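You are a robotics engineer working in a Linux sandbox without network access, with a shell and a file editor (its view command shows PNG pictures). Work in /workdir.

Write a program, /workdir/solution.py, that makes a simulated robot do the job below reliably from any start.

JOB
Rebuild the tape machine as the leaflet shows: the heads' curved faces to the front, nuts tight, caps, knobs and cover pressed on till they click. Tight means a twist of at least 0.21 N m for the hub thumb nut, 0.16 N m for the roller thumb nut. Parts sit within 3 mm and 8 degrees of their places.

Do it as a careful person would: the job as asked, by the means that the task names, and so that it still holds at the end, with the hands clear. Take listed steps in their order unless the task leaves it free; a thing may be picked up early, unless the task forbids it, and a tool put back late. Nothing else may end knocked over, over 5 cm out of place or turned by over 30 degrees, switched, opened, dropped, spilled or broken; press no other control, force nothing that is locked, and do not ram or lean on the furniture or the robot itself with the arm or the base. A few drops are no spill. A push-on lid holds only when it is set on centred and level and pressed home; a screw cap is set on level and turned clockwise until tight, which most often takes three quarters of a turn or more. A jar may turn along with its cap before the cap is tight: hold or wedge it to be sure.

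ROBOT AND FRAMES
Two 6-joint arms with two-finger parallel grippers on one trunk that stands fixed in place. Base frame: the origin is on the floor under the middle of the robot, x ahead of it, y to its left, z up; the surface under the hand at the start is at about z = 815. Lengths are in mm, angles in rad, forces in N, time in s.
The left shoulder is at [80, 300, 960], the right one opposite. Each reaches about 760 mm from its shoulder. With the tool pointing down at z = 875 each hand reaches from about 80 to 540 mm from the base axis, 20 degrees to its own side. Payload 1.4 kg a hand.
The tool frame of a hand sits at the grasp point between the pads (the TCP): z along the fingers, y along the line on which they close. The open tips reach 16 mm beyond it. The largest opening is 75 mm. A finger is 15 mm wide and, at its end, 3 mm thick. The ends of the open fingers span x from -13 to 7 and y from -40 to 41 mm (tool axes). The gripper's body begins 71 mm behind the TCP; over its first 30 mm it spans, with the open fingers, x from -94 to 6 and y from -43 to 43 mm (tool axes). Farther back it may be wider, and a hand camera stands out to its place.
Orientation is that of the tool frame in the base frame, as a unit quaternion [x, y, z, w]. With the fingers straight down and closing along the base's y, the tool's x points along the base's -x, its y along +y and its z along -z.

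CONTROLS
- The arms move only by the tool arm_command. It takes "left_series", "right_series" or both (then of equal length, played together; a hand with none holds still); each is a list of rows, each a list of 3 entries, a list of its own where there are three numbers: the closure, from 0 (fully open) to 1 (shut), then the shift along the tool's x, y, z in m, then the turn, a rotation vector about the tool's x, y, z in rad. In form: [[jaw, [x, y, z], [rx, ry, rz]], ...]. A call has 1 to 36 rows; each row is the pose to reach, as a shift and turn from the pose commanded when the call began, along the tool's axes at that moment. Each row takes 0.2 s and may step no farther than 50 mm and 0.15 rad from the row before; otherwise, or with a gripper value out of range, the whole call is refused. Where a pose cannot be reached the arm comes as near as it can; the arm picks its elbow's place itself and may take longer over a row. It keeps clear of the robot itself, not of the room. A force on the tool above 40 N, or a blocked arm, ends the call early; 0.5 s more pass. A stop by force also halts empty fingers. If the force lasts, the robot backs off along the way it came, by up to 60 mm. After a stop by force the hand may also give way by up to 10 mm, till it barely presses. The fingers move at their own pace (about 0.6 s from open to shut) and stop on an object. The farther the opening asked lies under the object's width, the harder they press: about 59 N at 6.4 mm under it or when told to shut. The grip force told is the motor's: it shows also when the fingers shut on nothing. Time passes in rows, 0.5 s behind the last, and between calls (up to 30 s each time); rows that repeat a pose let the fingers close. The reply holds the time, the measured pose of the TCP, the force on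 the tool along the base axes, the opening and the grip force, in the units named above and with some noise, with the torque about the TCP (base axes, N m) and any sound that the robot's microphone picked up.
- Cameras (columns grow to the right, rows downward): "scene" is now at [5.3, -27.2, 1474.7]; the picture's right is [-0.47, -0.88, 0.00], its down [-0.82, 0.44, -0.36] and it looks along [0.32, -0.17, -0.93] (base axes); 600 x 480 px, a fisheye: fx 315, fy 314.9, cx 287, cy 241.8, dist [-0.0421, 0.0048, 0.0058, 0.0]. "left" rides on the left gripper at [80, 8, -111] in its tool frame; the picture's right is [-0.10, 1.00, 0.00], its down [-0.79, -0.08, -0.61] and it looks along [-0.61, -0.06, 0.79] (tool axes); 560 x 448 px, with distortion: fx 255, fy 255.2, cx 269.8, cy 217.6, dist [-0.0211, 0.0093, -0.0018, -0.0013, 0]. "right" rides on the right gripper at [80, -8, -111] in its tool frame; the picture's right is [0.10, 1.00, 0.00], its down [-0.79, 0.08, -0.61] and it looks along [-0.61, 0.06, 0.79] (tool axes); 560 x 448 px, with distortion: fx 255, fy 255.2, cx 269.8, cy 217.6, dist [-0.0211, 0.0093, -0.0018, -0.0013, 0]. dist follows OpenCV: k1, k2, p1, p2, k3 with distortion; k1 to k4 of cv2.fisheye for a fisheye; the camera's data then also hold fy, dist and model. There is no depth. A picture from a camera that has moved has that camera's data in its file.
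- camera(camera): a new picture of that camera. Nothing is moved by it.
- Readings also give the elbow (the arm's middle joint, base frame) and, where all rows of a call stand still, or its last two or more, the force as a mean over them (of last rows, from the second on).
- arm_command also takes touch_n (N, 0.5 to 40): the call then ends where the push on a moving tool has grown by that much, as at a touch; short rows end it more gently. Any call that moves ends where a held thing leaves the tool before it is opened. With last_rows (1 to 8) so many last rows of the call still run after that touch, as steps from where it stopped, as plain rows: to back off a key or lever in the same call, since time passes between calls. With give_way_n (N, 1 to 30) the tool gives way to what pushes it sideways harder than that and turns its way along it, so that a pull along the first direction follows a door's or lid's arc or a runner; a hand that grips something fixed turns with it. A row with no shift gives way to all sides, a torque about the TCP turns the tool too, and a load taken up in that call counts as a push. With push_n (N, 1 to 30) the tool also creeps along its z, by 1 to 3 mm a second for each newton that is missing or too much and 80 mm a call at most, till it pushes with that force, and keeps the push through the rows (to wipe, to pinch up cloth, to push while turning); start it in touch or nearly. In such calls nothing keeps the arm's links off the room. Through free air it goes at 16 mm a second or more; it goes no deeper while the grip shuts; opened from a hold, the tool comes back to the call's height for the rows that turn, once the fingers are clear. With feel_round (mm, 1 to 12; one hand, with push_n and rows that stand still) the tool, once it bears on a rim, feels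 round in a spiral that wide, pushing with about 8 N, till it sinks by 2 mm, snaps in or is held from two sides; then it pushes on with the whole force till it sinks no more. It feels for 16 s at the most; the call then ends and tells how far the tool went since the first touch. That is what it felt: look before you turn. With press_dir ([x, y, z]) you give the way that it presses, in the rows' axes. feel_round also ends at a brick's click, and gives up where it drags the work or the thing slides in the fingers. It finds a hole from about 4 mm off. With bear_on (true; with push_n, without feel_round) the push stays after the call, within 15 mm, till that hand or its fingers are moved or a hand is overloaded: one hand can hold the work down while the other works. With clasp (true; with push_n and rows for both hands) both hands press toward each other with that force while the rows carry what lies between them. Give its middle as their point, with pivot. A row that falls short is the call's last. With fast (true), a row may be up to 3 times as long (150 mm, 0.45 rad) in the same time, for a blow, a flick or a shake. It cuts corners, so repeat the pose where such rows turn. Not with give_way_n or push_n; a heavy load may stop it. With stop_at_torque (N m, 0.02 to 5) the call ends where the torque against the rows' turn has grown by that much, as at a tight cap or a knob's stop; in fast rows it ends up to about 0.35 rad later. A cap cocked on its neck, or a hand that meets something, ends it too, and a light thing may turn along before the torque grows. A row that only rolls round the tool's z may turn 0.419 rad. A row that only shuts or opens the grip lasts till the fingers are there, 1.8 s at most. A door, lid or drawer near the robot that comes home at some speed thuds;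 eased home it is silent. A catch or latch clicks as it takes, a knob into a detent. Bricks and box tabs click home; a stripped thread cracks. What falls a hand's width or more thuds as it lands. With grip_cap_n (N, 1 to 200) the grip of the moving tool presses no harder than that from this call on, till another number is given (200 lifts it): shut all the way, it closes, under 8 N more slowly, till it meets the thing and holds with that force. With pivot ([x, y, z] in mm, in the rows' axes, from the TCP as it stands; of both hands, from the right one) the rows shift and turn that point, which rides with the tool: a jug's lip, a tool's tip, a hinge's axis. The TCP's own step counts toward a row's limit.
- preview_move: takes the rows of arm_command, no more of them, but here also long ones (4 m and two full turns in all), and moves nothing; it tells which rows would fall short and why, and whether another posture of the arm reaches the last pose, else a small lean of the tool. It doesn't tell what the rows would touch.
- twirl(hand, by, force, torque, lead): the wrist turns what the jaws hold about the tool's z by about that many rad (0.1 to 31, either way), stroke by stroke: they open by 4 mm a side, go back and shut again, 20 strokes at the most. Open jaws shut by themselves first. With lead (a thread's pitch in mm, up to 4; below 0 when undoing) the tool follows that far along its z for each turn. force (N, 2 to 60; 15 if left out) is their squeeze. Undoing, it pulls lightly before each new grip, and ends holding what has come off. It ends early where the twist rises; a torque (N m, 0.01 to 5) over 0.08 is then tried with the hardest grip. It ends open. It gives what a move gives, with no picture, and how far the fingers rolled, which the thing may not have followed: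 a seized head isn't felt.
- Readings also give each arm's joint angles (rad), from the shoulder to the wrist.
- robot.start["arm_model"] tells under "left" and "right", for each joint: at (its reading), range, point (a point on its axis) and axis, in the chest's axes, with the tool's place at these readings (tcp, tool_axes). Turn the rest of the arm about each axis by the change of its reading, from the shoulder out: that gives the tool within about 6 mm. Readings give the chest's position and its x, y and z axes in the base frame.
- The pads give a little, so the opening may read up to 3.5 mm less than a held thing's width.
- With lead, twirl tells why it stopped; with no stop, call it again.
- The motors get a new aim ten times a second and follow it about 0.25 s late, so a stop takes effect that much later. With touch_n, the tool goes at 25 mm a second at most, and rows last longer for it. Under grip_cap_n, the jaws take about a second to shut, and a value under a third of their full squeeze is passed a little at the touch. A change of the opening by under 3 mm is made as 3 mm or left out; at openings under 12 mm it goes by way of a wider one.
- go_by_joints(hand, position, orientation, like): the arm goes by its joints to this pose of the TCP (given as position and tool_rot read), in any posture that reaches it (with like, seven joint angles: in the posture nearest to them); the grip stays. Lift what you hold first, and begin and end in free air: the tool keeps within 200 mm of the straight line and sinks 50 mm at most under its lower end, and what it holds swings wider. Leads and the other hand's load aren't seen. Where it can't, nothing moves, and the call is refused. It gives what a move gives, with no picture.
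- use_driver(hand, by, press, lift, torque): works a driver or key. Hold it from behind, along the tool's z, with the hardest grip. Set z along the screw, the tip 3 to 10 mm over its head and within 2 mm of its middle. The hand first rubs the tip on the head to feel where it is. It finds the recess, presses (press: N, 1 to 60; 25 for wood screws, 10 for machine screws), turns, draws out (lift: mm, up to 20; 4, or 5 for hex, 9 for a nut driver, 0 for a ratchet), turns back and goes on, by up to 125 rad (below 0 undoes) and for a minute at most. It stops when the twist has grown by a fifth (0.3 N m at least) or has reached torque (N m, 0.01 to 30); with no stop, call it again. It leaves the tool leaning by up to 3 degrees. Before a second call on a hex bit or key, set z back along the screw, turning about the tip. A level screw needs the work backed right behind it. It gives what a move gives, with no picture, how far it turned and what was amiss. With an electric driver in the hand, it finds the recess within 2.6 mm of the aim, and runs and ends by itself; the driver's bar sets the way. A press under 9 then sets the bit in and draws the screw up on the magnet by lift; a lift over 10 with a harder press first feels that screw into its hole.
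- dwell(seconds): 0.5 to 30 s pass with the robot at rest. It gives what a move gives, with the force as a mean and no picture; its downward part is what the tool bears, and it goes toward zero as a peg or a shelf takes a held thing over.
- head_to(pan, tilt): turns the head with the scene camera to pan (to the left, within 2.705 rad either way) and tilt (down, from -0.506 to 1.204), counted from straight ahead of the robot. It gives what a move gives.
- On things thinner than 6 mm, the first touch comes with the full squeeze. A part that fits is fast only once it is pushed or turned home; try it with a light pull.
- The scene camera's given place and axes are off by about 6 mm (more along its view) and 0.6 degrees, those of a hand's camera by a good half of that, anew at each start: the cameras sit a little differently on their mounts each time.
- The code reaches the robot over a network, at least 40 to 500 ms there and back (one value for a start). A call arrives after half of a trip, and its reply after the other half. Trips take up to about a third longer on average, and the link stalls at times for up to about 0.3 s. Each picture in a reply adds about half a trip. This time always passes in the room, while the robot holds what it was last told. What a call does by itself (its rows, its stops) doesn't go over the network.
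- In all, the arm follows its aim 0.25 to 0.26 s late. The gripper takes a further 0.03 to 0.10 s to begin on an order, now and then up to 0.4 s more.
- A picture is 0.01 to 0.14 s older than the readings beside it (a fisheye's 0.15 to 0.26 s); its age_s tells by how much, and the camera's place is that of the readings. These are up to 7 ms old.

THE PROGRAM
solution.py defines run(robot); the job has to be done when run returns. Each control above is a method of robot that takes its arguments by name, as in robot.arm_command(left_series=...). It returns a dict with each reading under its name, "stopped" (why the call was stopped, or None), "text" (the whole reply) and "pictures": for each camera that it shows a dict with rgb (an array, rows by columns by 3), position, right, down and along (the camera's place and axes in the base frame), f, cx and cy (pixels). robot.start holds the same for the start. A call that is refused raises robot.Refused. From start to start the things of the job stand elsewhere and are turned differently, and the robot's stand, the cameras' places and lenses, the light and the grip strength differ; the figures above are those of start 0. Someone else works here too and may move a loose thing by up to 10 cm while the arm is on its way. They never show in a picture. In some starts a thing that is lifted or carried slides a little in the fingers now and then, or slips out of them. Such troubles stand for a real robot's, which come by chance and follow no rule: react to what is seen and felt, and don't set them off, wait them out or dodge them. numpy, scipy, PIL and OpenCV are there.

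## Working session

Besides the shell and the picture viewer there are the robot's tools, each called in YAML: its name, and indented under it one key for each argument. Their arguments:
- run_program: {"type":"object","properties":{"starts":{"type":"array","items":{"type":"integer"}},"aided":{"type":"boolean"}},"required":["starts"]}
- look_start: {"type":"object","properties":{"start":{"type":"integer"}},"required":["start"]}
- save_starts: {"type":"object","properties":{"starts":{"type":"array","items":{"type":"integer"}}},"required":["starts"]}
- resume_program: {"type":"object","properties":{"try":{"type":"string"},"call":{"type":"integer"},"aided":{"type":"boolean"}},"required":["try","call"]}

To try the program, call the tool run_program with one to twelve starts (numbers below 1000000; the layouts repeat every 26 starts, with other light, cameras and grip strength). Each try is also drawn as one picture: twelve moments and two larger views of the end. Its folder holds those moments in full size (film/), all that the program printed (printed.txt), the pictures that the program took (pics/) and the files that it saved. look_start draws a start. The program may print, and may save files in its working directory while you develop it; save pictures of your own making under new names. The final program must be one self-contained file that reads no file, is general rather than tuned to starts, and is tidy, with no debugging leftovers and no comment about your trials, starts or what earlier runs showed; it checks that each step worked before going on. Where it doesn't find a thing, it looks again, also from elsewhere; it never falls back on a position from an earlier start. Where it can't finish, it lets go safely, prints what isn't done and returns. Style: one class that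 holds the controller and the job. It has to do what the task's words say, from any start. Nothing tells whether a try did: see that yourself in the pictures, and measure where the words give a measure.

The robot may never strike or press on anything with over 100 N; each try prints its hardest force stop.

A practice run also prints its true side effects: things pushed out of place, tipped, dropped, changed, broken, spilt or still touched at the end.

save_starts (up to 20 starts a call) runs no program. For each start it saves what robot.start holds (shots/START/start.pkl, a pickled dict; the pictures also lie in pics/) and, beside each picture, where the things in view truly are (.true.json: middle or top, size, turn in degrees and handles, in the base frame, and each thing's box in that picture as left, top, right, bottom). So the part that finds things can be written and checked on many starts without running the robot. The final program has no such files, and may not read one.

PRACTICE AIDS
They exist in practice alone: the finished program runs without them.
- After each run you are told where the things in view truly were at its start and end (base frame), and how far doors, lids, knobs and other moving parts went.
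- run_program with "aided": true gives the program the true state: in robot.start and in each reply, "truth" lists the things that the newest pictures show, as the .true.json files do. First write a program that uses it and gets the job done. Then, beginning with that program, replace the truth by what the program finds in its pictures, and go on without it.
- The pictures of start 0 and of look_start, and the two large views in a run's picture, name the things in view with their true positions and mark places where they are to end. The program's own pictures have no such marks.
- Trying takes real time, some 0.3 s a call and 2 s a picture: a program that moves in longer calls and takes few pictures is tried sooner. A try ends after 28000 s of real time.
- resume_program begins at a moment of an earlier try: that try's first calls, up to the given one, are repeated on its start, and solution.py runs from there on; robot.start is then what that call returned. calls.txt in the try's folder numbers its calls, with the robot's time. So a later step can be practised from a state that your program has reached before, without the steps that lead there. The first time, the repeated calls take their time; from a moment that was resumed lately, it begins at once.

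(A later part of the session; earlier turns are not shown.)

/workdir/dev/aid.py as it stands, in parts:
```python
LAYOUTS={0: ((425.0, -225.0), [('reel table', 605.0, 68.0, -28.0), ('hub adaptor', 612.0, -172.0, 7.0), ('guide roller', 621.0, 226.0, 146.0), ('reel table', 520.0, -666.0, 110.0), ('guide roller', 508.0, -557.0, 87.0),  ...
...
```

```bash
cd /workdir/dev; cat fake.py; cat lib.py; cat ed.py; cat o.sh; head -c 1500 aid.py; echo; tail -20 aid.py | cut -c1-250; cat simplan.py
```

```text
"""offline fake robot: kinematics, crude contacts, ray-cast pictures.  python3 fake.py [-v] [-e events] layout..."""
import sys,time,lib,traceback
from lib import *
exec(open('aid.py').read().split('\n')[0])
START=pickle.load(open('/workdir/shots/12/start.pkl','rb'))
TT=tones(np.array([55.,100,140]))
def paint(n):
    m,r,g=TT+PAINTS[n][:3]; return np.exp([m+r/2-g/3,m+2*g/3,m-r/2-g/3])-8
def cast(o,d,shape,size):
    with np.errstate(all='ignore'):
        lo,hi=(size[0]-o)/d,(size[1]-o)/d; a,b=np.minimum(lo,hi),np.maximum(lo,hi)
        if shape=='cyl':
            A=d[...,0]**2+d[...,1]**2; B=o[0]*d[...,0]+o[1]*d[...,1]; D=B*B-A*(o[0]**2+o[1]**2-size[1][0]**2); q=np.sqrt(D)
            a[...,0]=a[...,1]=(-B-q)/A; b[...,0]=b[...,1]=(-B+q)/A
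        t=a.max(-1); return np.where((t<b.min(-1))&(t>0),t,np.inf),a.argmax(-1)
def part_prims(k,F):
    top,side,patch=(paint(k.paints[i]) for i in (0,1,-1)); out=[]
    if k.box:
        d,w=k.box; head=k.name!='head cover'
        out.append((F,'box',((-5.5 if head else -d,-w,0),(d,w,k.height)),top,side))
        if head:
            for y in (11.3,10,8.3,6,3.5): out.append((F,'box',((head_front(y-.6),-y,0),(-5.5,y,k.height)),patch,patch*.7))
        return out
    P=k.profile
    for (r0,z0,_),(r1,z1,_) in zip(P,P[1:]):
        if z1>z0:
            n=1 if abs(r1-r0)<.6 else 3
            for i in range(n): r=r0+(r1-r0)*(i+.5)/n; out.append((F,'cyl',((-r,-r,z0+(z1-z0)*i/n),(r,r,z0+(z1-z0)*(i+1)/n)),top,side))
    if k.name=='pinch roller': out.append((F,'cyl',((-9.3,-9.3,-.02),(9.3,9.3,20.02)),patch,patch))
    out.append((F,'cyl',((-4.1,-4.1,-.04),(4.1,4.1,k.height+.04 if P[-1,0] else 1)),side*.35,side*.35))
    return out
class Fake:
    Refused=Refused
    def __init__(s,n,seed=0,events=''):
        s.rng=R=np.random.default_rng(seed*100+n); s.t=0; s.log=[]; s.events=events; s.bumps=[]; s.calls=0; s.pics=0; s.keep=None
        d,T=LAYOUTS[n%26]; s.deck=pose((*d,815.)); s.start=START; J=TapeMachineJob(s); s.arms=J.arms; s.parts=[]; s.pan,s.tilt=0,1.2; s.clear=J.clearance
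        s.fix=machine_solids()+[block(0,0,2000,2000,TABLE-100,TABLE),block(-d[0],-d[1],163,420,-37,40)]; I=np.eye(4); c=lambda *a:np.array(a,float)
        s.static=[(I,'box',((-215,-670,-110),(495,670,TABLE)),c(55,100,140),c(40,60,80)),(I,'box',((-124.7,-187.5,TABLE),(124.3,187.5,0)),c(170,168,155),c(30,30,32)),
            (I,'box',((-57,-50,0),(-23.2,50,3.56)),c(170,125,25),c(110,80,15)),(inverse(s.deck),'box',((-163,-420,778),(163,420,855)),c(50,50,52),c(35,35,35))]
        for y in (1,-1):
            s.static+=[(I,'box',((-125,min(y*187.5,y*199.6),TABLE),(125,max(y*187.5,y*199.6),1.44)),c(130,80,55),c(100,55,35)),(pose((59.9,y*29.94,0)),'box',((-17.24,-27.27,0),(17.24,27.27,3.69)),c(25,25,25),c(20,20,20)),
              (pose((59.96,y*29.94,0)),'box',((-15.15,-25.2,0),(15.15,25.2,3.72)),c(235,230,190),c(20,20,20)),(pose((55,y*115,0)),'cyl',((-36.3,-36.3,0),(36.3,36.3,.01)),c(70,70,70),c(70,70,70)),(pose((55,y*115,0)),'cyl',((-35.3,-35.3,0),(35.3,35.3,.02)),c(170,168,155),c(170,168,155))]
        for pl,r,h in POSTS:
            for p in pl: s.static.append((pose((*p,0)),'cyl',((-r,-r,0),(r,r,h)),c(150,150,150),c(110,110,110)))
        for name,x,y,yaw in T:
            F=pose((x-d[0],y-d[1],TABLE),about(2,np.radians(yaw+90)))
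            if name in KINDS: s.parts.append(Record(kind=KINDS[name],pose=F,seat=None,home=False,turned=0,held=None))
            elif name=='leaflet':
                s.static.append((F@pose((-96,0,0),about(1,.42)),'box',((0,-210,0),(3,210,290)),c(230,230,220),c(225,225,215))); s.fix+=leaflet_solids(F@pose((-96,0,0)))
            elif 'spool' in name or 'reel' in name: s.static.append((F,'cyl',((-89,-89,0),(89,89,14)),c(200,50,40),c(120,40,40))); s.fix.append(cylinder(*F[:2,3],89,TABLE,TABLE+14))
        for name,places,z in LEAFLET_STEPS:
            for _ in range(len(places)-sum(p.kind.name==name for p in s.parts)): s.parts.append(Record(kind=KINDS[name],pose=s.free_spot(np.array([0,R.choice([-330,330]),TABLE]),120,30),seat=None,home=False,turned=0,held=None))
        s.seats=[(name,pose((*p,z))) for name,places,z in LEAFLET_STEPS for p in places]
        for a in s.arms.values():
            a.base=inverse(s.deck); a.errors=ARM_ERRORS*R.normal(size=25)*.6; a.cmd=a.reading; a.q=a.angles.copy(); a.fric=R.uniform(.001,.005,6); a.op=75.; a.load=a.nut=None; a.mz=0; a.stick=None
        s.start={**START,**s.reply()}
    def solids(s,*skip): return s.fix+[o for p in s.parts if not p.held and not any(p is k for k in skip) for o in s.psol(p)]
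    def psol(s,p):
        if p.pose[2,2]>.99: return part_solids(p.kind,p.pose)
        h=carried(p.pose,part_hull(p.kind)); (x,y),(a,b),t=cv2.minAreaRect(h[:,:2].astype(np.float32)); return [block(x,y,a/2,b/2,h[:,2].min(),h[:,2].max(),np.radians(t))]
    def free_spot(s,c,r,room,skip=None):
        while True:
            p=c+np.r_[s.rng.uniform(-r,r,2),0]
            if distances(p[None]+5*UP,[o for o in s.solids(skip) if o[7]>TABLE],99)[0]>room and p[0]>-190: return pose(p,about(2,s.rng.uniform(0,6.3)))
            r+=.5
    def reply(s,stopped=None,text=''):
        r=dict(stopped=stopped,text=text,time=s.t,pictures={}); s.log.append(0)
        for h,a in s.arms.items():
            T=arm_frames(a,getattr(a,'qr',a.q))[0]; r.update({h+'_position':T[:3,3].round(1),h+'_tool_rot':Rotation.from_matrix(T[:3,:3]).as_quat(),h+'_gripper_width':a.op,h+'_contact_force':[0,0,0],h+'_moment':[0,0,a.mz]})
        return r
    def floor(s,p,F):
        """height at which a part at this pose is borne"""
        if p.seat is None and F[2,2]>.9:
            for name,S in s.seats:
                miss=np.hypot(*(F-S)[:2,3]); top=S[2,3]+entry_height(S)
                if name==p.kind.name and miss<12 and F[2,3]>top-15:
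                    if F[2,3]>=top or miss>1.25 or p.kind.box and abs(wrap(heading_of(F)*(1+(name=='head cover'))))>.15 or getattr(p,'ontop',0): p.ontop=F[2,3]<top; return top
                    p.seat=S; p.past=False
        if p.seat is not None:
            S=p.seat; top=S[2,3]+entry_height(S)
            if F[2,3]>top: p.seat=None; return top
            if p.kind.fit=='screw': return top-3.7-(top-3.7-S[2,3])*min(p.turned/37.7,1)
            if p.kind.fit=='click' and not p.home: return S[2,3]+3.5
            if p.kind.name in('pinch roller','reel table','hub adaptor') and not p.past:
                if F[2,3]>=top-12 or np.hypot(*(F-S)[:2,3])>.9 or getattr(p,'ontop',0): p.ontop=F[2,3]<top-12; return top-12
                p.past=True
            return S[2,3]
        return (0 if (np.abs(F[:2,3])<DECK_HALF).all() else TABLE)+F[2,3]-carried(F,part_hull(p.kind))[:,2].min()
    def rest(s,p,random=False):
        F=p.pose; ups=np.vstack([UP,-UP,np.eye(3)[:2],-np.eye(3)[:2]]) if p.kind.box else np.array([UP,-UP,unit(F[2,:3]*(1,1,0)+(1e-3,0,0))])
        u=ups[s.rng.integers(len(ups))] if random else ups[np.argmax(ups@F[2,:3])]; c=F[:3,3]+F[:3,2]*p.kind.height/2
        R=Rotation.align_vectors([UP],[F[:3,:3]@u])[0].as_matrix()@F[:3,:3]; p.pose=pose(c-R[:,2]*p.kind.height/2,R)
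        if p.seat is not None:
            p.pose[:2,3]=p.seat[:2,3]; p.past=p.past or s.rng.random()<.7
        p.ontop=1; p.pose[2,3]=s.floor(p,p.pose)
    def arm_command(s,left_series=None,right_series=None,fast=False,stop_at_torque=None):
        a=s.arms['left' if left_series else 'right']; rows=left_series or right_series; c0=a.cmd; s.t+=.8; s.calls+=1; text=''; last=c0
        assert 0<len(rows)<=36
        for jaw,sh,rv in rows:
            g=c0@from_twist(np.r_[np.array(sh)*1000,rv]); st=to_twist(inverse(last)@g); last=g
            if np.linalg.norm(st[:3])>50*(1+2*fast) or np.linalg.norm(st[3:])>.15*(1+2*fast) or not 0<=jaw<=1: raise Refused(f'step {st}')
        for jaw,sh,rv in rows:
            s.t+=.2; g=c0@from_twist(np.r_[np.array(sh)*1000,rv]); q=arm_angles(a,g); lim=a.limits.copy(); lim[0,2]=.2; qc=np.clip(q,*lim); a.cmd=arm_frames(a,qc)[0]
            if np.abs(a.cmd-g).max()>.5: text+=f'out of reach, approached as far as the arm can: joint {np.abs(q-qc).argmax()} short {np.abs(a.cmd-g).max():.0f}\n'
            elif body_room(a,q[None])[0]<-2 and a.stick is None: s.bumps.append(f'body@{s.t:.0f}')
            before=true_tool(a,getattr(a,'qr',a.q)); a.q=np.clip(a.q,qc-a.fric,qc+a.fric); T=true_tool(a,a.q); p=a.load; want=75*(1-jaw); skip=[p,a.nut]
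            if p:
                F=T@p.held[0]; lift=max(0,s.floor(p,F)-F[2,3]); T=raised(T,lift); p.pose=T@p.held[0]
                if p.pose[2,3]>p.held[1]+70 and p.seat is None and not p.held[2]:
                    p.held[2]=True; u=s.rng.random()
                    if 's' in s.events and u<.25: p.held[0]=inverse(T)@raised(p.pose,-5); say('   [slip]')
                    elif ('d' in s.events or 'D' in s.events) and u>.85:
                        p.held=a.load=None; p.pose[:2,3]=s.free_spot(p.pose[:3,3]*(1,1,0)+TABLE*UP,40,p.kind.radius+8,p)[:2,3]; s.rest(p,'D' in s.events); a.op=0; a.qr=a.q; a.cmd=arm_frames(a,a.q)[0]; say('   [drop]',p.pose[2,:3],p.pose[:3,3])
                        return s.reply('the held thing left the tool','heard: thud')
            elif a.nut:
                n=a.nut; n.turned-=wrap(heading_of(T)-heading_of(before)); n.turned=min(n.turned,38.2); n.pose[2,3]=s.floor(n,n.pose); a.mz=.06+max(0,n.turned-37.7)*1.5; n.home=n.turned>37.7+n.kind.torque/1.5
            elif a.op<1:
                tip=carried(T,np.array([(0,0,FINGER_TIP)]))[0]
                for o in s.parts:
                    if o.seat is not None and o.kind.fit=='click' and (a.stick is not None and a.stick[1] is o or a.stick is None and np.hypot(*(tip-o.pose[:3,3])[:2])<12):
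                        depth=o.pose[2,3]+o.kind.height-tip[2]; skip.append(o)
                        if depth>0:
                            a.stick=a.stick or (before,o); T=a.stick[0]
                            if depth>45 and not o.home: o.home=True; o.pose[2,3]=o.seat[2,3]; text+='heard: snap\n'
                        else: a.stick=None
            a.qr=angles_for(a,T)
            if want>a.op and (p or a.nut):
                if p:
                    p.held=None; z=p.pose[2,3]; s.rest(p)
                    if z-p.pose[2,3]>15 and p.seat is None: s.bumps.append(f'let fall {p.kind.name}')
                a.load=a.nut=None; a.mz=0
            if not(a.load or a.nut):
                for o in s.parts if want<a.op else ():
                    L=inverse(T)@o.pose; H=carried(L,part_hull(o.kind)); c=H.mean(0); w=np.ptp(H[:,1]) if o.kind.box or abs(L[1,2])>.5 else o.kind.grip
                    if not o.held and abs(c[1])<a.op/2+3 and H[:,0].min()<3 and H[:,0].max()>-12 and abs(c[0])<o.kind.radius+4 and -35<H[:,2].min()<FINGER_TIP-2 and want<w and (o.seat is None or not any(k.seat is not None and np.hypot(*(k.seat-o.seat)[:2,3])<3 and k.seat[2,3]>o.seat[2,3] for k in s.parts)):
                        skip.append(o)
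                        if o.kind.box:
                            L=pose(c)@pose(axes=Rotation.align_vectors([[0,1,0]],[L[:3,np.argmax(abs(L[1,:3]))]*np.sign(L[1,np.argmax(abs(L[1,:3]))])])[0].as_matrix())@pose(-c)@L if np.abs(L[1,:3]).max()<.999 else L
                            w=np.ptp(carried(L,part_hull(o.kind))[:,1])
                        want=w-1.5
                        if o.seat is not None and o.kind.fit=='screw': a.nut=o
                        else: L[1,3]-=c[1]; o.held=[L,o.pose[2,3],False]; a.load=o; o.ontop=0
                        s.t+=.4; break
                a.op=want
            if 'm' in s.events and not a.load and s.rng.random()<.02:
                for o in s.parts:
                    if o.pose[2,3]==TABLE and 100<np.linalg.norm((o.pose-T)[:3,3])<200 and not getattr(s,'moved',0)>2 and a.op>10:
                        s.moved=getattr(s,'moved',0)+1; o.pose=s.free_spot(o.pose[:3,3],70,o.kind.radius+25,o); say('   [moved]',o.kind.name,o.pose[:2,3]); break
            load=a.load and a.load.seat is None and not a.load.ontop and carried(a.load.held[0],part_hull(a.load.kind))
            gap=s.clear(a,a.qr[None],a.op,s.solids(*skip),load if isinstance(load,np.ndarray) else None)[0]
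            if gap<-1.5 and a.stick is None and gap<body_room(a,a.qr[None])[0]-1.5: s.bumps.append(f'{gap:.0f}@{s.t:.0f}'); say('   [bump]',round(gap,1),T[:3,3].round(),a.op)
            if stop_at_torque and a.mz>stop_at_torque+.06: a.cmd=arm_frames(a,a.qr)[0]; return s.reply('torque',text)
        return s.reply(None,text)
    def head_to(s,pan,tilt): s.pan,s.tilt=pan,tilt; s.t+=1.7; return s.reply()
    def dwell(s,seconds): s.t+=seconds+1; return s.reply()
    def camera(s,camera):
        P=dict(START['pictures'][camera]); s.t+=.4; s.pics+=1
        if camera=='scene':
            R=about(2,s.pan)@about(1,s.tilt)@np.array([[0,0,1],[-1,0,0],[0,-1,0.]]); told=pose(about(2,s.pan)@(30,-22,1480),R); true=inverse(s.deck)@told@from_twist((3,-2,4,.006,-.005,.003))
        else:
            a=s.arms[camera]; q=getattr(a,'qr',a.q); told=arm_frames(a,q)[0]@a.mount; T=true_tool(a,q); true=T@true_mount(a,a.errors[16:22])
        v=Record(image=np.zeros(P['rgb'].shape,np.float32),pose=true,focal=np.array([P['f'],P['fy']]),centre=np.array([P['cx'],P['cy']]),fisheye=P['model']=='fisheye',distortion=np.array(P['dist']))
        H,W=v.image.shape[:2]
        if not hasattr(s,'rays'+camera):
            big=Record(**{**vars(v),'image':np.zeros((2*H,2*W)),'focal':2*v.focal,'centre':2*v.centre+.5,'pose':np.eye(4)}); setattr(s,'rays'+camera,lines_of_sight(big).astype(np.float32))
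        rays=getattr(s,'rays'+camera); Z=np.full((H,W),np.inf,np.float32); im=v.image; im[:]=(150,125,90)
        for F,shape,size,top,side in s.static+[x for p in s.parts for x in part_prims(p.kind,p.pose)]:
            size=np.array(size,np.float32); C=carried(F,np.array([(x,y,z) for x in np.linspace(*size[:,0],3) for y in np.linspace(*size[:,1],3) for z in size[:,2]])); z=(C-true[:3,3])@true[:3,2]
            if z.max()<0: continue
            px=project(v,C); x0,y0,x1,y1=(0,0,W,H) if z.min()<40 or np.ptp(size,axis=0).max()>200 else np.r_[px.min(0)-4,px.max(0)+5].astype(int).clip(0,(W,H,W,H))
            if x1<=x0 or y1<=y0: continue
            L=(inverse(F)@true).astype(np.float32); t,face=cast(L[:3,3],rays[y0:y1,x0:x1]@L[:3,:3].T,shape,size); m=t<Z[y0:y1,x0:x1]
            Z[y0:y1,x0:x1][m]=t[m]; lit=(face[m]==2) if abs(F[2,2])>.7 else (face[m]!=2); im[y0:y1,x0:x1][m]=np.where(lit[:,None],top,side)
        if camera!='scene':
            m=outlines(v,[carried(T,b+np.outer(np.sign(b[:,1]),(0,.2,0))) for b in gripper_bodies(a.op)])>0; im[m&(Z>(125 if a.load else 60))]=(32,32,34)
        im=(cv2.GaussianBlur(im,(0,0),.7)+s.rng.normal(0,1.5,im.shape)).clip(0,255).astype(np.uint8); s.keep=im
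        P.update(rgb=im,position=told[:3,3],right=told[:3,0],down=told[:3,1],along=told[:3,2]); r=s.reply(); r['pictures']={camera:P}; return r
    def verdict(s):
        bad=[p.kind.name for p in s.parts if p.seat is None or abs(p.pose[2,3]-p.seat[2,3])>1 or p.kind.fit!='loose' and not p.home]
        return f"sim {s.t:.0f}s calls {s.calls} pics {s.pics} bad {bad if len(bad)<4 else len(bad)} bumps {len(s.bumps)} {s.bumps[:5]}"
def _rec(m):
    def f(J,*a,**k): v=m(J,*a,**k); v.call=len(J.robot.log); return v
    return f
TapeMachineJob.look=_rec(TapeMachineJob.look); TapeMachineJob.check=lambda J,p:''
if __name__=='__main__':
    A=sys.argv[1:]; ev=A[A.index('-e')+1] if '-e' in A else ''
    for n in [int(x) for x in A if x.isdigit()]:
        out=open(f'fk/{n}.txt','w',buffering=1); say=lib.say=lambda *a:print(*a,file=out); lib.print=lambda *a:print('PRINT',*a,file=out)
        t0=time.time(); F=Fake(n,n//26,ev)
        try: TapeMachineJob(F).run()
        except Exception: say(traceback.format_exc()); print(traceback.format_exc()[-500:])
        if F.keep is not None: save(f'fk/{n}.png',F.keep)
        txt=open(f'fk/{n}.txt').read(); print(n,f'{time.time()-t0:.0f}s',F.verdict(),'troubles',txt.count('TROUBLE'),'changed',txt.count('changed'),'search',txt.count('search'),[l[6:120] for l in txt.split('\n') if 'Stopped' in l],flush=True)
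"""offline: the program's code, plus replay of logged runs"""
import build,pickle,glob,json,os
def say(*a): pass
exec(compile(build.source(),'src','exec'))
np.set_printoptions(precision=2,suppress=True,linewidth=200)
def save(n,rgb): cv2.imwrite(n,np.ascontiguousarray(np.clip(rgb,0,255).astype(np.uint8)[...,::-1]))
def load(run):
    d=f'/workdir/runs/{run}'; L=pickle.load(open(d+'/log.pkl','rb'))
    fs=sorted((f for f in glob.glob(d+'/pics/*.png') if not os.path.basename(f).startswith('000_')),key=lambda f:int(os.path.basename(f).split('_')[0])); i=0
    for n,k,r in L[1:]:
        for c,p in r['pictures'].items():
            p['file']=fs[i]; assert fs[i].endswith(c+'.png'); i+=1
    return L
def rgb(p): return cv2.imread(p['file'])[...,::-1]
class Refused(Exception): pass
class Replay:
    Refused=Refused
    def __init__(s,run): s.L=load(run); s.start=s.L[0][2]; s.i=0; s.t=0; s.log=[]
    def __getattr__(s,n):
        def f(**k):
            s.i+=1
            if s.i>=len(s.L): raise EOFError
            m,kk,r=s.L[s.i]
            if m!=n: raise EOFError(f'diverged at {s.i}: {m} vs {n}')
            s.t=r.get('time',s.t); s.last=r
            return {**r,'pictures':{c:{**p,'rgb':rgb(p)} for c,p in r['pictures'].items()}}
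        return f
def grid(ims,cols):
    H=max(i.shape[0] for i in ims);W=max(i.shape[1] for i in ims)
    M=np.zeros((-(-len(ims)//cols)*H,cols*W,3),np.uint8)
    for k,i in enumerate(ims): M[k//cols*H:k//cols*H+i.shape[0],k%cols*W:k%cols*W+i.shape[1]]=np.clip(i,0,255)
    return M
def cached(n):
    C=pickle.load(open(f'/workdir/dev/cache/{n}.pkl','rb'))
    C['views']=[Record(**{**w,'image':w['image'].astype(np.float32),'hidden':w['hidden'].astype(np.uint8)}) for w in C['views']]
    C['arms']={h:Record(**a) for h,a in C['arms'].items()}
    return Record(**C)
def crop(v,p,half_mm,size=200,rot=None):
    """crop round a 3D point"""
    c=project(v,np.array([p],float))[0]; dist=np.linalg.norm(v.pose[:3,3]-p); s=half_mm/dist*v.focal[0]/(size/2)
    if rot is None: rot=not v.fisheye
    g=(np.arange(size)-size/2+.5)*s*(-1 if rot else 1)
    m=np.stack(np.broadcast_arrays(c[0]+g[None],c[1]+g[:,None]),-1).astype(np.float32)
    im=cv2.remap(v.image,m[...,0],m[...,1],cv2.INTER_CUBIC)
    return im,(lambda q:(project(v,q)-c)/s*(-1 if rot else 1)+size/2-.5)
def run_views(run):
    L=load(run); V={}
    for i,w in pickle.load(open(f'/workdir/runs/{run}/views.pkl','rb')).items():
        v=Record(**w); p,=L[i][2]['pictures'].values(); v.image=rgb(p).astype(np.float32); v.truth=L[i][2].get('truth'); v.arm=None
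        v.hidden=outlines(v,[carried(v.tool,b) for b in gripper_bodies(v.opening)],3) if v.hand else np.zeros(v.image.shape[:2],np.uint8); V[i]=v
    return V
def overlay(v,kind,F,half=None,size=200,label='',more=()):
    im,f=crop(v,F[:3,3]+kind.height/2*UP,half or kind.radius*1.3+8,size); im=np.ascontiguousarray(np.clip(im,0,255).astype(np.uint8))
    for G,col in ((F,(255,0,255)),*((G,(0,255,0)) for G in more)):
        for p in f(carried(G,part_edges(kind,(inverse(G)@v.pose)[:3,3])[:,:3])): cv2.circle(im,(int(round(p[0])),int(round(p[1]))),0,col,1)
    cv2.putText(im,str(label),(2,11),0,.38,(255,255,0),1); return im
def state(name):
    d=pickle.load(open(f'/workdir/dev/st/{name}.pkl' if '/' not in name else name,'rb')); J=TapeMachineJob.__new__(TapeMachineJob); vars(J).update(d); J.working=J.arms['left']; return J
"""tiny edit helpers: from ed import *"""
def sub(f,a,b,n=1):
    s=open(f).read(); assert s.count(a)>=1,('missing',f,a[:60]); assert n==0 or s.count(a)==n,('count',s.count(a),a[:60]); open(f,'w').write(s.replace(a,b))
def span(f,a,z,b):
    s=open(f).read(); i=s.index(a); j=s.index(z,i+1) if z else len(s); open(f,'w').write(s[:i]+b+s[j:])
#!/bin/bash
# o.sh RUN [grep -v pattern]
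grep -v "${2:-settle}" /workdir/runs/$1/out.txt | tr -s ' ' | sed 's/np.float64//g; s/array//g; s/\[ /[/g; s/ \]/]/g' | cut -c1-${3:-230}
LAYOUTS={0: ((425.0, -225.0), [('reel table', 605.0, 68.0, -28.0), ('hub adaptor', 612.0, -172.0, 7.0), ('guide roller', 621.0, 226.0, 146.0), ('reel table', 520.0, -666.0, 110.0), ('guide roller', 508.0, -557.0, 87.0), ('erase head', 471.0, 115.0, -110.0), ('record head', 407.0, 95.0, -17.0), ('playback head', 255.0, -28.0, 125.0), ('capstan sleeve', 319.0, 255.0, 105.0), ('hub thumb nut', 418.0, 0.0, -101.0), ('roller cap', 520.0, 131.0, -78.0), ('level knob', 468.0, 68.0, -52.0), ('hub thumb nut', 460.0, -453.0, -87.0), ('roller cap', 409.0, -516.0, -104.0), ('level knob', 307.0, -665.0, -102.0), ('head cover', 284.0, -527.0, -61.0), ('pinch roller', 590.0, -508.0, 29.0), ('roller thumb nut', 259.0, -423.0, -116.0), ('leaflet', 777.0, -340.0, -92.0), ('hub adaptor', 579.0, -265.0, 34.0)]), 1: ((475.0, -275.0), [('reel table', 314.0, 97.0, 26.0), ('hub adaptor', 698.0, 139.0, -23.0), ('guide roller', 342.0, -13.0, -95.0), ('reel table', 654.0, -186.0, -106.0), ('hub adaptor', 655.0, -320.0, -74.0), ('guide roller', 329.0, -713.0, -53.0), ('erase head', 414.0, 71.0, -78.0), ('record head', 300.0, -80.0, -91.0), ('playback head', 542.0, -44.0, -84.0), ('capstan sleeve', 533.0, 237.0, 85.0), ('pinch roller', 429.0, -526.0, -41.0), ('hub thumb nut', 418.0, -56.0, -118.0), ('roller cap', 521.0, 141.0, -51.0), ('level knob', 448.0, 167.0, -7.0), ('hub thumb nut', 616.0, -487.0, -78.0), ('roller cap', 540.0, -747.0, 154.0), ('level knob', 346.0, -655.0, 81.0), ('head cover', 349.0
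    for name,x,y,yaw in T:
        F=pose((x-d[0],y-d[1],TABLE),about(2,np.radians(yaw+90)))
        if name in KINDS: J.parts.append(new_part(KINDS[name],F))
        if name=='leaflet':
            for k in range(5):
                c=F[:3,3]+F[:3,0]*(k*12.); J.fixtures.append(block(*c[:2],96-k*12,210,TABLE,TABLE+53*(k+1),heading_of(F)))
def truth_of(J,robot,name,near):
    c=[t for t in robot.last.get('truth',[]) if t['name']==name]
    if not c: return None
    t=min(c,key=lambda t:np.linalg.norm(t['centre']-J.true_deck-near))
    return (np.array(t['centre'])-J.true_deck-(0,0,KINDS[name].height/2)-near),t['yaw'],t['tilt']
def warm_up(J,a):
    f=carried(a.base,a.foot[None])[0]; az=np.arctan2(-f[1],-f[0]); dist=np.hypot(*f[:2])
    for (r,sw,z,pitch,turn) in [(min(dist,480),az,150,.3,0),(min(dist-30,440),az,120,.1,-.7*a.side),(min(dist-60,400),az,120,-0.1,.7*a.side)]:
        p=np.r_[f[:2]+r*np.array([np.cos(sw),np.sin(sw)]),z]
        for k in range(10):
            q=angles_for(a,pose(p,tool_axes(sw+turn,pitch+k*.06)))
            if joint_room(a,q)>0.03: break
        J.move_joints(a,q); v=J.look(a); say(a.hand,v.fit and (v.fit.hits,v.fit.seen),len(a.finger_sightings))
def extra(r): return ' | '.join(l for l in r['text'].split('\n') if not any(l.startswith(p) for p in('time','left_','right_','chest','head pan','truth','left joints','right joints')))[:200]
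from lib import *
import sys,time
def setup(n):
    C=pickle.load(open(f'cache/{n}.pkl','rb')); C.pop('views'); C=Record(**C)
    J=TapeMachineJob.__new__(TapeMachineJob)
    J.arms={h:Record(**a) for h,a in C.arms.items()}
    for a in J.arms.values(): a.limits[0,2]=STRAIGHTEST_ELBOW
    J.fixtures=machine_solids()+[block(0,0,2000,2000,TABLE-100,TABLE),block(-C.deck[0],-C.deck[1],163,420,-37,40)]
    J.parts=[]; J.table=block(140,0,355,670,TABLE-100,TABLE)
    for t in C.truth:
        F=pose(np.r_[t['centre'][:2],TABLE],about(2,np.radians(t['yaw']+90)))
        if t['name'] in KINDS: J.parts.append(Record(kind=KINDS[t['name']],pose=F,in_hand=None,seated=False))
        if t['name']=='leaflet':
            for k in range(5):
                c=F[:3,3]+F[:3,0]*(k*12.); J.fixtures.append(block(*c[:2],96-k*12,210,TABLE,TABLE+53*(k+1),heading_of(F)))
    return J
if __name__=='__main__':
  for n in map(int,sys.argv[1:]):
    J=setup(n); t0=time.time(); out=[]; relays=0
    for step in LEAFLET_STEPS:
        for name,place,z in step:
            seat=pose((*place,z)); c=[p for p in J.parts if p.kind.name==name and not p.seated]
            if not c: continue
            p=min(c,key=lambda p:np.linalg.norm(p.pose[:3,3]-seat[:3,3]))
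            for k in range(3):
                t1=time.time(); p.moves=k; pl=J.plan_move(p,seat)
                if pl.pick is None: out.append(f'FAIL {name} {p.pose[:2,3].astype(int)} {time.time()-t1:.0f}s'); break
                if pl.pick.cost>9 or k==1 and not pl.direct or pl.direct and pl.cost-pl.pick.cost>6: out.append(f'{name} {p.pose[:2,3].astype(int)} c{pl.pick.cost:.0f}/{pl.cost:.0f} {time.time()-t1:.0f}s')
                if pl.direct: break
                relays+=1; p.pose=pl.frame
            p.pose=seat; p.seated=True
    print(n,f'{time.time()-t0:.0f}s relays {relays}:','; '.join(out),flush=True)
```

```bash
cd /workdir/dev; ./o.sh 023_start0 'turn\|settle' 150 | head -230
```

```text
READY 72.9 0 EXTRA hub thumb nut[137 53]; EXTRA hub thumb nut[137 9]; EXTRA hub thumb nut[137 88]; EXTRA level knob[136 -110]; EXTRA level knob[135 -8
== erase head 72.9 32 [52. 341.] True ('right', (3.8), (7.5), 'pitch', (0.4), '')
 measure 33 False [3.2 2.2 3.1] [-4.8 0.7 0.9 0.5 0.] 93 127
 changed erase head [46. 349.]
== erase head 82.3 34 [46. 349.] True ('right', (0.3), (1.2), 'pitch', (0.5), '')
 measure 35 False [3.6 2.3 3.3] [-1. -2.4 1.5 0.5 0.] 85 125
 measure 38 False [4. 2.6 3.3] [1.4 -2.2 1.4 0. 0.] 86 95
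 down [1.41 -2.83 1.94]
 grip 22.1 23.0 [-0.02 -0.82 -0.46]
 held 41 True [-0.3 0.8 0.9] [-0.4 -0.2 2.1 0.3] 79 105
 peck [-3.4 0.02] [-2.3 -0.04 7.46] 9.0
 peck [0. 1.25] [-0.26 1.83 0.72] 7.5
 IN erase head 2 sight [-0.05 0.84 -0.54] across [-1. 0.01] middle [-0.07 1.22] landed [-0.26 1.83 0.72] top -1.54
 home [0.04 0.14 1.54] [2.1 -0.9 6.]
 height 46 True 0.4 felt 1.5 [0.2 0.3] 85 105 T[1. 0. 0.] 0
== record head 109.5 47 [-22. 333.] True ('right', (0.7), (1.4), 'pitch', (0.3), '')
 measure 48 False [2.7 2.5 3.5] [-0.9 0.3 0.8 -0. 0.] 69 105
 changed record head [-15. 330.]
== record head 115.7 49 [-15. 330.] True ('right', (0.4), (0.8), 'pitch', (0.4), '')
 measure 50 False [2.7 2.6 3.4] [0.6 -1.5 2. -0. 0.] 85 105
 changed record head [-18. 324.]
== record head 120.2 51 [-18. 324.] True ('right', (0.3), (1.0), 'pitch', (0.3), '')
 measure 52 False [2.6 2.5 3.3] [-0.6 -0.6 0.2 0. 0.] 91 107
 measure 56 False [2.7 2.7 3.4] [-1.1 1.6 0.2 0. 0.] 88 107
 down [-1.67 0.41 -2.86]
 grip 22.1 23.0 [-0.91 -0.55 1.7]
 held 59 True [-1.9 0.3 0.7] [0.1 -0.9 -1.5 0.8] 82 107
 peck [3.4 0.02] [4.66 -1.37 6.22] 9.0
 peck [0.25 -1.75] [0.7 -2.11 6.28] 6.2
 peck [-0.25 -1.25] [-1.48 -0.34 -1.18] 6.3
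 IN record head 3 sight [0.06 -0.73 -0.68] across [1. 0.01] middle [0.15 -1.85] landed [-1.48 -0.34 -1.18] top -2.72
 home [0.63 0.01 1.13] [0.2 -0.5 5.5]
 height 65 True 0.6 felt 1.1 [0.1 0.] 66 84 T[1. 0. 0.] 0
== playback head 152.9 66 [-170. 199.] True ('right', (7.8), (8.4), 'pitch', (0.4), '')
 measure 68 False [0.4 2. 0.9] [1.6 3. -0.8 0. -0.] 76 82
 measure 72 False [1.7 1.9 1.4] [0. 0. 0. 0. 0.] 0 0
 down [-1.76 -6.9 -5.36]
 grip 0.0 23.0 [-1.07 -4.63 -3.09]
 TROUBLE 180.5 what the fingers met is not as wide as the playback head
 search playback head 0 2814
== playback head 198.0 88 [-167. 202.] False ('right', (3.1), (9.6), 'pitch', (-0.3), '')
 measure 90 False [1.9 2.2 1.9] [-0.2 0.3 -0.1 -0.5 -0.] 89 111
 measure 93 False [2. 2.4 1.9] [-0.7 0.3 0.8 -0. 0.] 105 127
 down [-1.94 -0.96 -2.36]
 grip 22.1 31.9 [0.02 0.44 0.72]
 held 96 True [6.1 0.4 9.4] [0.7 0.2 3. 0.1] 60 125
== playback head 249.1 99 [-100. 30.] True ('right', (0.0), (0.3), 'pitch', (-0.1), '')
 measure 100 True [0.1 0.2 0.2] [4.2 -0.6 -0.3 -0. -0.] 94 111
 changed playback head [-96. 30.]
== playback head 252.3 101 [-96. 30.] True ('right', (0.0), (0.4), 'pitch', (-0.1), '')
 measure 102 True [0.1 0.2 0.1] [0.2 0. -0.3 0. -0.] 92 107
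 measure 105 True [0. 0.2 0.1] [-0.2 0.2 -0.2 0. -0.] 94 107
 down [-1.08 0.57 -1.96]
 grip 22.1 23.0 [0.34 0.11 0.3]
 held 108 True [0.3 -0.3 -3.] [-0.4 -1. -1.9 -0.1] 87 107
 peck [3.4 0.01] [3.22 -1.9 5.7] 9.0
 peck [0.25 -1.25] [-1.11 -1.18 -1.32] 5.7
 IN playback head 2 sight [0.05 -0.44 -0.9] across [1. 0.] middle [0.14 -1.19] landed [-1.11 -1.18 -1.32] top -3.3
 home [0.81 0.35 0.86] [1.3 -0.1 7.]
 height 113 True 1.2 felt 0.9 [0.6 -0.1] 100 107 T[1. 0. 0.] 0
== pinch roller 276.9 114 [165. -278.] True ('right', (0.4), (1.4), 'pitch', (0.4), '')
 measure 115 False [2. 2. 2.9] [4.4 -1.7 -5.4 0. -0.] 101 113
 measure 119 False [2.2 2.2 3.] [0.9 0.2 0.3 0. -0.] 90 112
 down [-0.9 1.41 -5.97]
 grip 34.7 36.0 [0.13 0.1 0.37]
 held 122 True [1.5 -0. -0.5] [0.1 0. 0. -0.7] 75 112
 peck [0.44 3.37] [0.02 2.77 28.52] 32.0
 peck [2.75 -0.25] [2.38 -0.5 28.73] 28.5
 peck [3.5 0.] [3.65 0.15 20.93] 28.7
 IN pinch roller 3 sight [0.81 -0.05 -0.59] across [0.13 0.99] middle [2.64 -0.16] landed [3.65 0.15 20.93] top -3.27
 home [-0.16 -0.18 0.58] [-1. 0.2 3.1]
 home [-0. -0.09 0.05] [-4. 0.3 8.9]
 height 129 True -0.5 felt 0.1 [0.6 0.1] 76 97 T[1. 0. 0.] 0
== capstan sleeve 309.9 130 [236. -628.] True None
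 TROUBLE 315.1 no hand can take hold of the capstan sleeve
== capstan sleeve 317.3 134 [236. -628.] True None
 TROUBLE 320.3 no hand can take hold of the capstan sleeve
== capstan sleeve 323.4 138 [-105. 483.] True ('right', (0.3), (2.3), 'pitch', (0.6), '')
 measure 139 False [2.4 2.1 3.4] [2.2 5.8 -4.5 0. -0.] 58 66
 measure 143 False [2.5 2.2 3.4] [0.3 1. 0.5 -0. -0.] 56 67
 down [-0.65 -1.23 -5.73]
 grip 14.6 16.0 [0.2 0.25 1.15]
 held 146 True [-0. 0.1 0.4] [-0. 0.3 0. 0.1] 50 66
 peck [-0.02 3.4] [2.26 2.33 19.59] 26.0
 peck [5.25 0.25] [12. 0.47 24.37] 19.6
 held 150 True [-0.1 -0. 0.1] [-0.1 0.3 0. 0.1] 52 66
 peck [2. 1.25] [1.67 0.9 19.06] 24.4
 IN capstan sleeve 3 sight [0.89 0.06 -0.46] across [-0. 1.] middle [1.35 0.09] landed [1.67 0.9 19.06] top -1.63
 home [1.32 0.12 0.21] [-1.1 -0.2 2.7]
 height 154 True -0.3 felt 0.2 [0.2 -0.2] 35 44 T[1. 0. 0.] 0
== roller thumb nut 362.6 155 [-164. -192.] True ('right', (0.2), (0.3), 'pitch', (-0.1), '')
 measure 156 True [0.2 0.5 0.6] [-0.2 0.1 -0. -0. -0.] 60 64
 measure 159 True [0.2 0.6 0.4] [-0.6 0.2 -0. -0. -0.] 54 64
 down [-1.62 1.67 -0.78]
 grip 24.6 26.0 [1.02 -0.94 0.9]
 held 162 True [0.8 -0.3 -0.9] [0. 0.4 0. -0.6] 53 64
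 peck [0.48 3.37] [2.19 2.95 9.4] 12.0
 peck [1. 0.] [0.55 0.11 6.03] 9.4
 IN roller thumb nut 2 sight [0.45 -0.01 -0.89] across [0.14 0.99] middle [0.97 -0.02] landed [0.55 0.11 6.03] top -2.6
 height 166 True 7.6 felt 8.6 [-0.5 -0.] 52 64 
 arc right 2.75 0.0 7.6
 height 195 True -0.1 felt 0.0 [-0.3 -0.1] 60 64 
== head cover 508.0 196 [-141. -298.] True ('right', (0.0), (0.2), 'pitch', (0.0), '')
 measure 197 False [1.2 1.3 1.] [2.6 2.7 -0.3 -0. -0.] 99 100
 measure 200 False [1.3 1.3 1.1] [-0.1 -0.3 -0.3 -0. -0.] 100 100
 down [-1.18 0.45 -2.69]
 grip 40.3 41.0 [-0.32 0.69 0.32]
 held 203 True [-0.3 -0.5 -0.8] [-0.5 0.4 -0.3 -0.4] 88 100
 peck [-3.4 0.01] [-3.08 0.16 16.59] 28.0
 held 206 True [0.2 0. -0.3] [-0.2 -0. 0. -0.2] 89 100
 peck [3.4 0.03] [5.21 -0.91 25.73] 28.0
 peck [0. 1.] [0.5 1.47 20.63] 25.7
 IN head cover 2 sight [-0.06 0.49 -0.87] across [-1. -0.01] middle [-0.11 0.93] landed [0.5 1.47 20.63] top -2.27
 home [-0.44 -0.62 1.74] [-0.2 -0.3 1.5]
 height 211 True 0.2 felt 1.7 [0.4 0.2] 92 100 
 push 15 [1.3 -0.1 -1.2] [-1.2 -0.1 12.6] False True
 height 217 True -0.5 felt 0.2 [0. 0.4] 92 111 T[1. 0. 0.] 0
== guide roller 551.8 218 [194. 451.] True ('left', (0.4), (1.3), 'pitch', (0.4), '')
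 measure 220 False [6.7 10.3 11.5] [0.8 -0.3 -0.3 -0. -0.] 117 136
 measure 223 False [7.6 11.3 11.7] [0.9 -0.5 -0.5 -0. -0.] 117 131
 down [0.87 -1.22 -1.59]
 grip 26.9 28.0 [-0.52 -0.34 -0.11]
 held 226 True [1.9 -0.1 0.6] [0.2 0.5 -0. -0.5] 92 130
 peck [2.41 2.39] [2.84 1.29 30.98] 30.0
 peck [-0.5 0.5] [0.27 -0.33 28.44] 31.0
 IN guide roller 2 sight [0.51 -0.62 -0.59] across [0.71 0.7] middle [-0.47 0.57] landed [0.27 -0.33 28.44] top 0.98
 home [0.3 -0.29 6.32] [3.5 -4.2 0.]
 home [0.33 -0.12 0.41] [0.1 -0.9 2.6]
 height 232 True 1.1 felt 0.4 [-0.1 -0.] 111 126 T[1. 0. 0.] 0
== guide roller 584.4 233 [82. -328.] True ('right', (0.2), (1.1), 'pitch', (0.2), '')
 measure 235 False [1.6 1.5 2.] [0.3 -0.1 0. -0. -0.] 99 129
 measure 238 False [1.7 1.6 2.1] [0.1 -0.3 -1.3 0. -0.] 108 133
 down [-0.15 -0.01 -3.35]
 grip 26.6 28.0 [-1.33 0.47 -0.49]
 held 241 True [0.2 -0.3 -0.9] [0.1 0.9 -0. -0.5] 99 133
 peck [0.89 3.28] [1.96 3.16 28.82] 30.0
 peck [0.75 -0.25] [-0.63 -0.05 21.77] 28.8
 IN guide roller 2 sight [0.65 -0.12 -0.75] across [0.26 0.97] middle [0.69 -0.13] landed [-0.63 -0.05 21.77] top -1.18
 home [-0.07 -0.4 0.64] [-1.2 -0.2 2.1]
 height 246 True -0.2 felt 0.6 [0. 0.3] 97 118 T[1. 0. 0.] 0
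== roller cap 615.3 247 [-17. -288.] True ('right', (0.2), (0.3), 'pitch', (0.0), '')
 measure 248 False [1.1 0.3 0.2] [0.2 0.3 0.2 0. 0.] 44 44
 measure 251 False [1.4 1.3 1.1] [-0.9 -0.5 1.3 -0. 0.] 44 44
 down [-2.61 1.39 -1.46]
 grip 18.8 20.0 [0.17 -0.82 1.83]
 held 254 True [-0. -0.1 -0.4] [0.1 0. -0. -0.2] 29 44
 peck [0.88 3.28] [0.8 3.95 7.93] 10.0
 peck [1. -0.25] [-0.06 0.38 1.7] 7.9
 IN roller cap 2 sight [0.53 -0.09 -0.84] across [0.26 0.97] middle [0.93 -0.15] landed [-0.06 0.38 1.7] top -2.07
 home [0.62 -0.1 2.46] [1. -1.5 7.2]
 height 259 True 0.8 felt 2.5 [0.4 -0.4] 40 44 T[1. -1. 2.] 0
 push 15 [2.2 -0.6 -0.4] [0.5 -0.4 13.4] False False
 push 22 [2.3 -0.7 -1.1] [1.3 -0.2 19.3] False False
 push 28 [2.4 -0.9 -2.8] [1.4 -1.1 26.1] False True
 height 266 True -0.0 felt 0.8 [0.3 -0.] 36 38 T[1. 0. 1.] 0
== roller cap 648.8 267 [96. 367.] True ('left', (0.2), (1.2), 'pitch', (0.2), '')
 measure 269 False [3.7 4.9 4.5] [-0.1 0.1 0.4 0. 0.] 44 44
 measure 272 False [4. 5.1 4.7] [-0.4 -1. 0.2 -0. 0.] 43 43
 down [-2.11 0.05 -3.23]
 grip 18.8 20.0 [0.61 -1.66 2.53]
 held 275 True [1.7 0.1 -0.6] [-0. -0. -0. -0.8] 33 43
 peck [2.4 2.4] [2.28 -0.45 9.65] 10.0
 peck [0. 0.] [0.36 1.09 10.74] 9.7
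 peck [0.25 -0.5] [0.88 -0.17 10.34] 10.7
 peck [-0.5 -0.25] [-0.64 0.04 10.54] 10.7
 peck [0.5 -1.25] [1.28 -1.9 10.01] 10.7
 peck [0. -1.] [-0.71 -1.73 10.62] 10.7
 peck [0.25 -0.75] [1.06 -0.56 7.83] 10.7
 IN roller cap 7 sight [0.44 -0.53 -0.72] across [0.71 0.71] middle [0.14 -0.17] landed [1.06 -0.56 7.83] top 0.74
 home [0.11 -0.04 2.3] [-0.2 0. 1.4]
 height 285 True 2.9 felt 2.3 [0.2 -0.3] 44 44 T[1. 0. 2.] 0
 push 15 [-1. 0.8 -3.3] [0.4 -0.9 13.3] False True
 height 292 True 1.5 felt 2.9 [-0. -0.5] 44 44 T[1. 0. 1.] 0
== reel table 703.5 293 [94. -434.] True ('right', (0.5), (1.9), 'pitch', (0.5), '')
 measure 295 False [1.7 1.6 2.1] [-0.1 -1.2 -0.8 -0. -0.] 114 140
 measure 298 False [1.7 1.7 2.1] [0.6 0.4 0.3 0. -0.] 119 129
 down [-0.24 1.32 -2.54]
 grip 54.9 56.0 [0.73 0.46 1.69]
 held 301 True [-0.4 -0.1 -0.1] [-0.1 1.2 0. 0.1] 108 126
 peck [0.43 3.37] [0.15 1.29 40.73] 52.0
 held 304 True [-0.2 -0. 0.1] [0. 0.1 -0. 0.1] 112 126
 peck [-0.48 -3.37] [4.06 -3.97 50.53] 52.0
 peck [1.25 0.] [0.82 1.49 49.59] 50.5
 peck [1.25 -0.25] [2.93 -1. 50.66] 50.5
 peck [1. -0.25] [-0.14 0.14 48.89] 50.7
 peck [1.5 -0.25] [0.92 -0.26 49.8] 50.7
 peck [2. 0.25] [3.77 0.05 50.66] 50.7
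 peck [2. 0.] [0.03 0.18 48.71] 50.7
 peck [2. 0.] [3.2 -0.28 50.37] 50.7
 held 314 True [0. 0. 0.] [0. 0.5 0. 0.] 109 127
 peck [2. 0.25] [3.73 -0.53 50.71] 50.7
 peck [2. 0.25] [2.61 0.07 50.83] 50.7
 peck [1.5 -0.75] [1.22 -0.31 51.03] 50.8
 peck [-1.5 0.] [-0.2 -0.19 50.8] 51.0
 peck [-1.75 0.] [-2.07 0.41 50.82] 51.0
 peck [1.25 -1.5] [0.42 -1.41 51.73] 51.0
 peck [-0.25 0.5] [-0.72 0.15 51.24] 51.7
 held 323 True [-0. -0. 0.] [-0. 0.6 0. 0.] 110 127
 peck [0. 0.5] [2.72 0.45 51.28] 51.7
 peck [0. 0.5] [0.12 0.25 50.96] 51.7
 peck [-0.25 0.75] [-0.38 0.98 51.86] 51.7
 peck [-0.5 -0.25] [-0.62 0.16 51.99] 51.9
 peck [0.5 0.5] [0.34 0.34 52.19] 52.0
 peck [0.75 1.] [1.07 1.01 51.88] 52.2
 peck [0.25 1.25] [0.18 1.5 52.18] 52.2
 TROUBLE 785.7 the reel table did not go onto its post
 held 335 False [-0.2 -0. 0.2] [0.2 0.4 -0. 0.1] 101 127
== reel table 797.9 338 [179. 302.] True ('left', (0.6), (3.3), 'pitch', (0.6), '')
 measure 340 False [2.8 3.2 3.4] [0.2 -0.3 -1.4 -0. -0.] 118 137
 measure 344 False [2.9 3.4 3.4] [-0.1 -0.6 0.7 -0. -0.] 105 127
 down [-1.79 -0.52 -5.03]
 grip 54.6 56.0 [-1.4 0.61 -1.42]
 held 347 True [1.6 -0.1 0.4] [0.4 -0.6 0. -0.1] 110 126
 peck [2.41 2.39] [6.09 -1.3 50.79] 52.0
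 peck [0.75 -0.75] [1.84 -1.21 49.28] 50.8
 peck [0.25 -0.5] [-0.22 0.04 50.7] 50.8
 peck [0.5 -1.] [1.44 -1.61 49.09] 50.8
 peck [0.5 -0.75] [0.24 -1.23 50.58] 50.8
 peck [1. 0.] [1.24 0.98 50.54] 50.8
 peck [0.75 -0.25] [0.55 0.39 50.91] 50.8
 peck [2. -2.75] [1.39 -2.84 50.23] 50.9
 held 357 True [0.1 -0. 0.2] [0.2 -0.1 0. 0.] 102 126
 peck [-1. 1.] [-0.31 -1.06 53.57] 50.9
 held 360 True [-0.2 -0.1 0.4] [0.1 0.3 0. 0.2] 97 123
 peck [0.75 -0.25] [1.12 -1.16 49.65] 53.6
 IN reel table 10 sight [0.57 -0.68 -0.46] across [0.71 0.71] middle [-0.84 1.] landed [1.12 -1.16 49.65] top 1.57
 home [0.52 -0.81 28.65] [0.1 -1.1 -0.3]
 home [1.23 -0.7 9.93] [2.7 -2.6 0.7]
 home [0.91 -0.79 -1.03] [0.7 0.3 -0.5]
 height 366 True -0.8 felt -1.0 [-0.1 -0.4] 80 121 T[1. 0. 0.] 0
```

```bash
cd /workdir/runs; grep -h "SHORT" 023_*/out.txt | cut -c1-200 | sed 's/[0-9.]\+/N/g' | sort | uniq -c | sort -rn | head; grep -h TROUBLE 023_*/out.txt | cut -d' ' -f5- | cut -c1-70 | sed 's/[0-9.]\+/N/g' | sort | uniq -c | sort -rn | head -30; cd ../dev; python3 - <<'E'
exec(open('aid.py').read().split('\n')[0])
for n,(d,T) in LAYOUTS.items():
    far=[(nm,int(x-d[0]),int(y-d[1])) for nm,x,y,_ in T if nm!='leaflet' and 'spool' not in nm and (125<x-d[0]<215 and abs(y-d[1])<215 or -175<x-d[0]<-125 and abs(y-d[1])<205 and d[0]<400)]
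    print(n,d,len(T),far)
E
```

```text
     68 no hand can take hold of the reel table
     19 no hand can take hold of the pinch roller
      6 what the fingers met is not as wide as the reel table
      5 the reel table did not go onto its post
      5 no hand can take hold of the hub thumb nut
      4 the roller cap did not go onto its post
      4 the reel table is not seen on its post
      4 the guide roller did not go onto its post
      3 the hub adaptor did not go onto its post
      3 no hand can take hold of the level knob
      2 the roller thumb nut did not go onto its post
      2 the hub thumb nut did not go onto its post
      2 the erase head did not go onto its post
      2 stopped in row N (right hand): the force on the tool passed its limit 
      2 no hand can take hold of the capstan sleeve
      1 what the fingers met is not as wide as the playback head
      1 what the fingers met is not as wide as the hub thumb nut
      1 what the fingers met is not as wide as the capstan sleeve
      1 the roller cap is not seen on its post
      1 the playback head does not sit well in the fingers
      1 the pinch roller did not go onto its post
      1 the level knob is not seen on its post
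      1 the level knob did not go onto its post
      1 the fingers did not come down round the playback head
      1 the capstan sleeve did not go onto its post
      1 stopped in row N (right hand): the held thing left the tool; the comma
      1 stopped in row N (right hand): the held thing left the tool; the comm
      1 stopped in row N (right hand): the force on the tool passed its limit
      1 no hand can take hold of the guide roller
0 (425.0, -225.0) 20 [('hub adaptor', 187, 53), ('hub adaptor', 154, -40)]
1 (475.0, -275.0) 20 [('reel table', 179, 89), ('hub adaptor', 180, -45), ('hub thumb nut', 141, -212)]
2 (325.0, -125.0) 22 [('reel table', 187, 45), ('reel table', 188, -97), ('capstan sleeve', -156, 139)]
3 (525.0, 25.0) 20 []
4 (475.0, 75.0) 21 []
5 (425.0, 175.0) 21 []
6 (375.0, 25.0) 22 [('record head', -153, 170)]
7 (475.0, -25.0) 20 [('hub adaptor', 197, -193)]
8 (475.0, 25.0) 21 []
9 (525.0, -25.0) 19 [('reel table', 166, -46)]
10 (375.0, 75.0) 22 [('guide roller', -145, -14)]
11 (425.0, 25.0) 22 [('reel table', 184, 57), ('guide roller', 190, 211), ('pinch roller', 174, -59)]
12 (425.0, -75.0) 22 [('guide roller', 204, 43), ('guide roller', 213, -56)]
13 (425.0, 125.0) 22 []
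14 (475.0, 25.0) 21 [('reel table', 175, -184)]
15 (425.0, 25.0) 21 [('reel table', 172, 88)]
16 (525.0, -125.0) 20 []
17 (475.0, 125.0) 21 [('reel table', 181, 130)]
18 (425.0, 75.0) 22 [('reel table', 203, 144), ('reel table', 211, -1)]
19 (475.0, 225.0) 21 [('reel table', 180, -155), ('reel table', 173, 158), ('pinch roller', 152, 61)]
20 (375.0, -25.0) 22 [('guide roller', 182, -181)]
21 (425.0, -225.0) 22 [('hub thumb nut', 175, 166), ('hub adaptor', 159, -95)]
22 (425.0, 75.0) 22 [('pinch roller', 183, -149)]
23 (525.0, 75.0) 20 [('reel table', 186, 16)]
```

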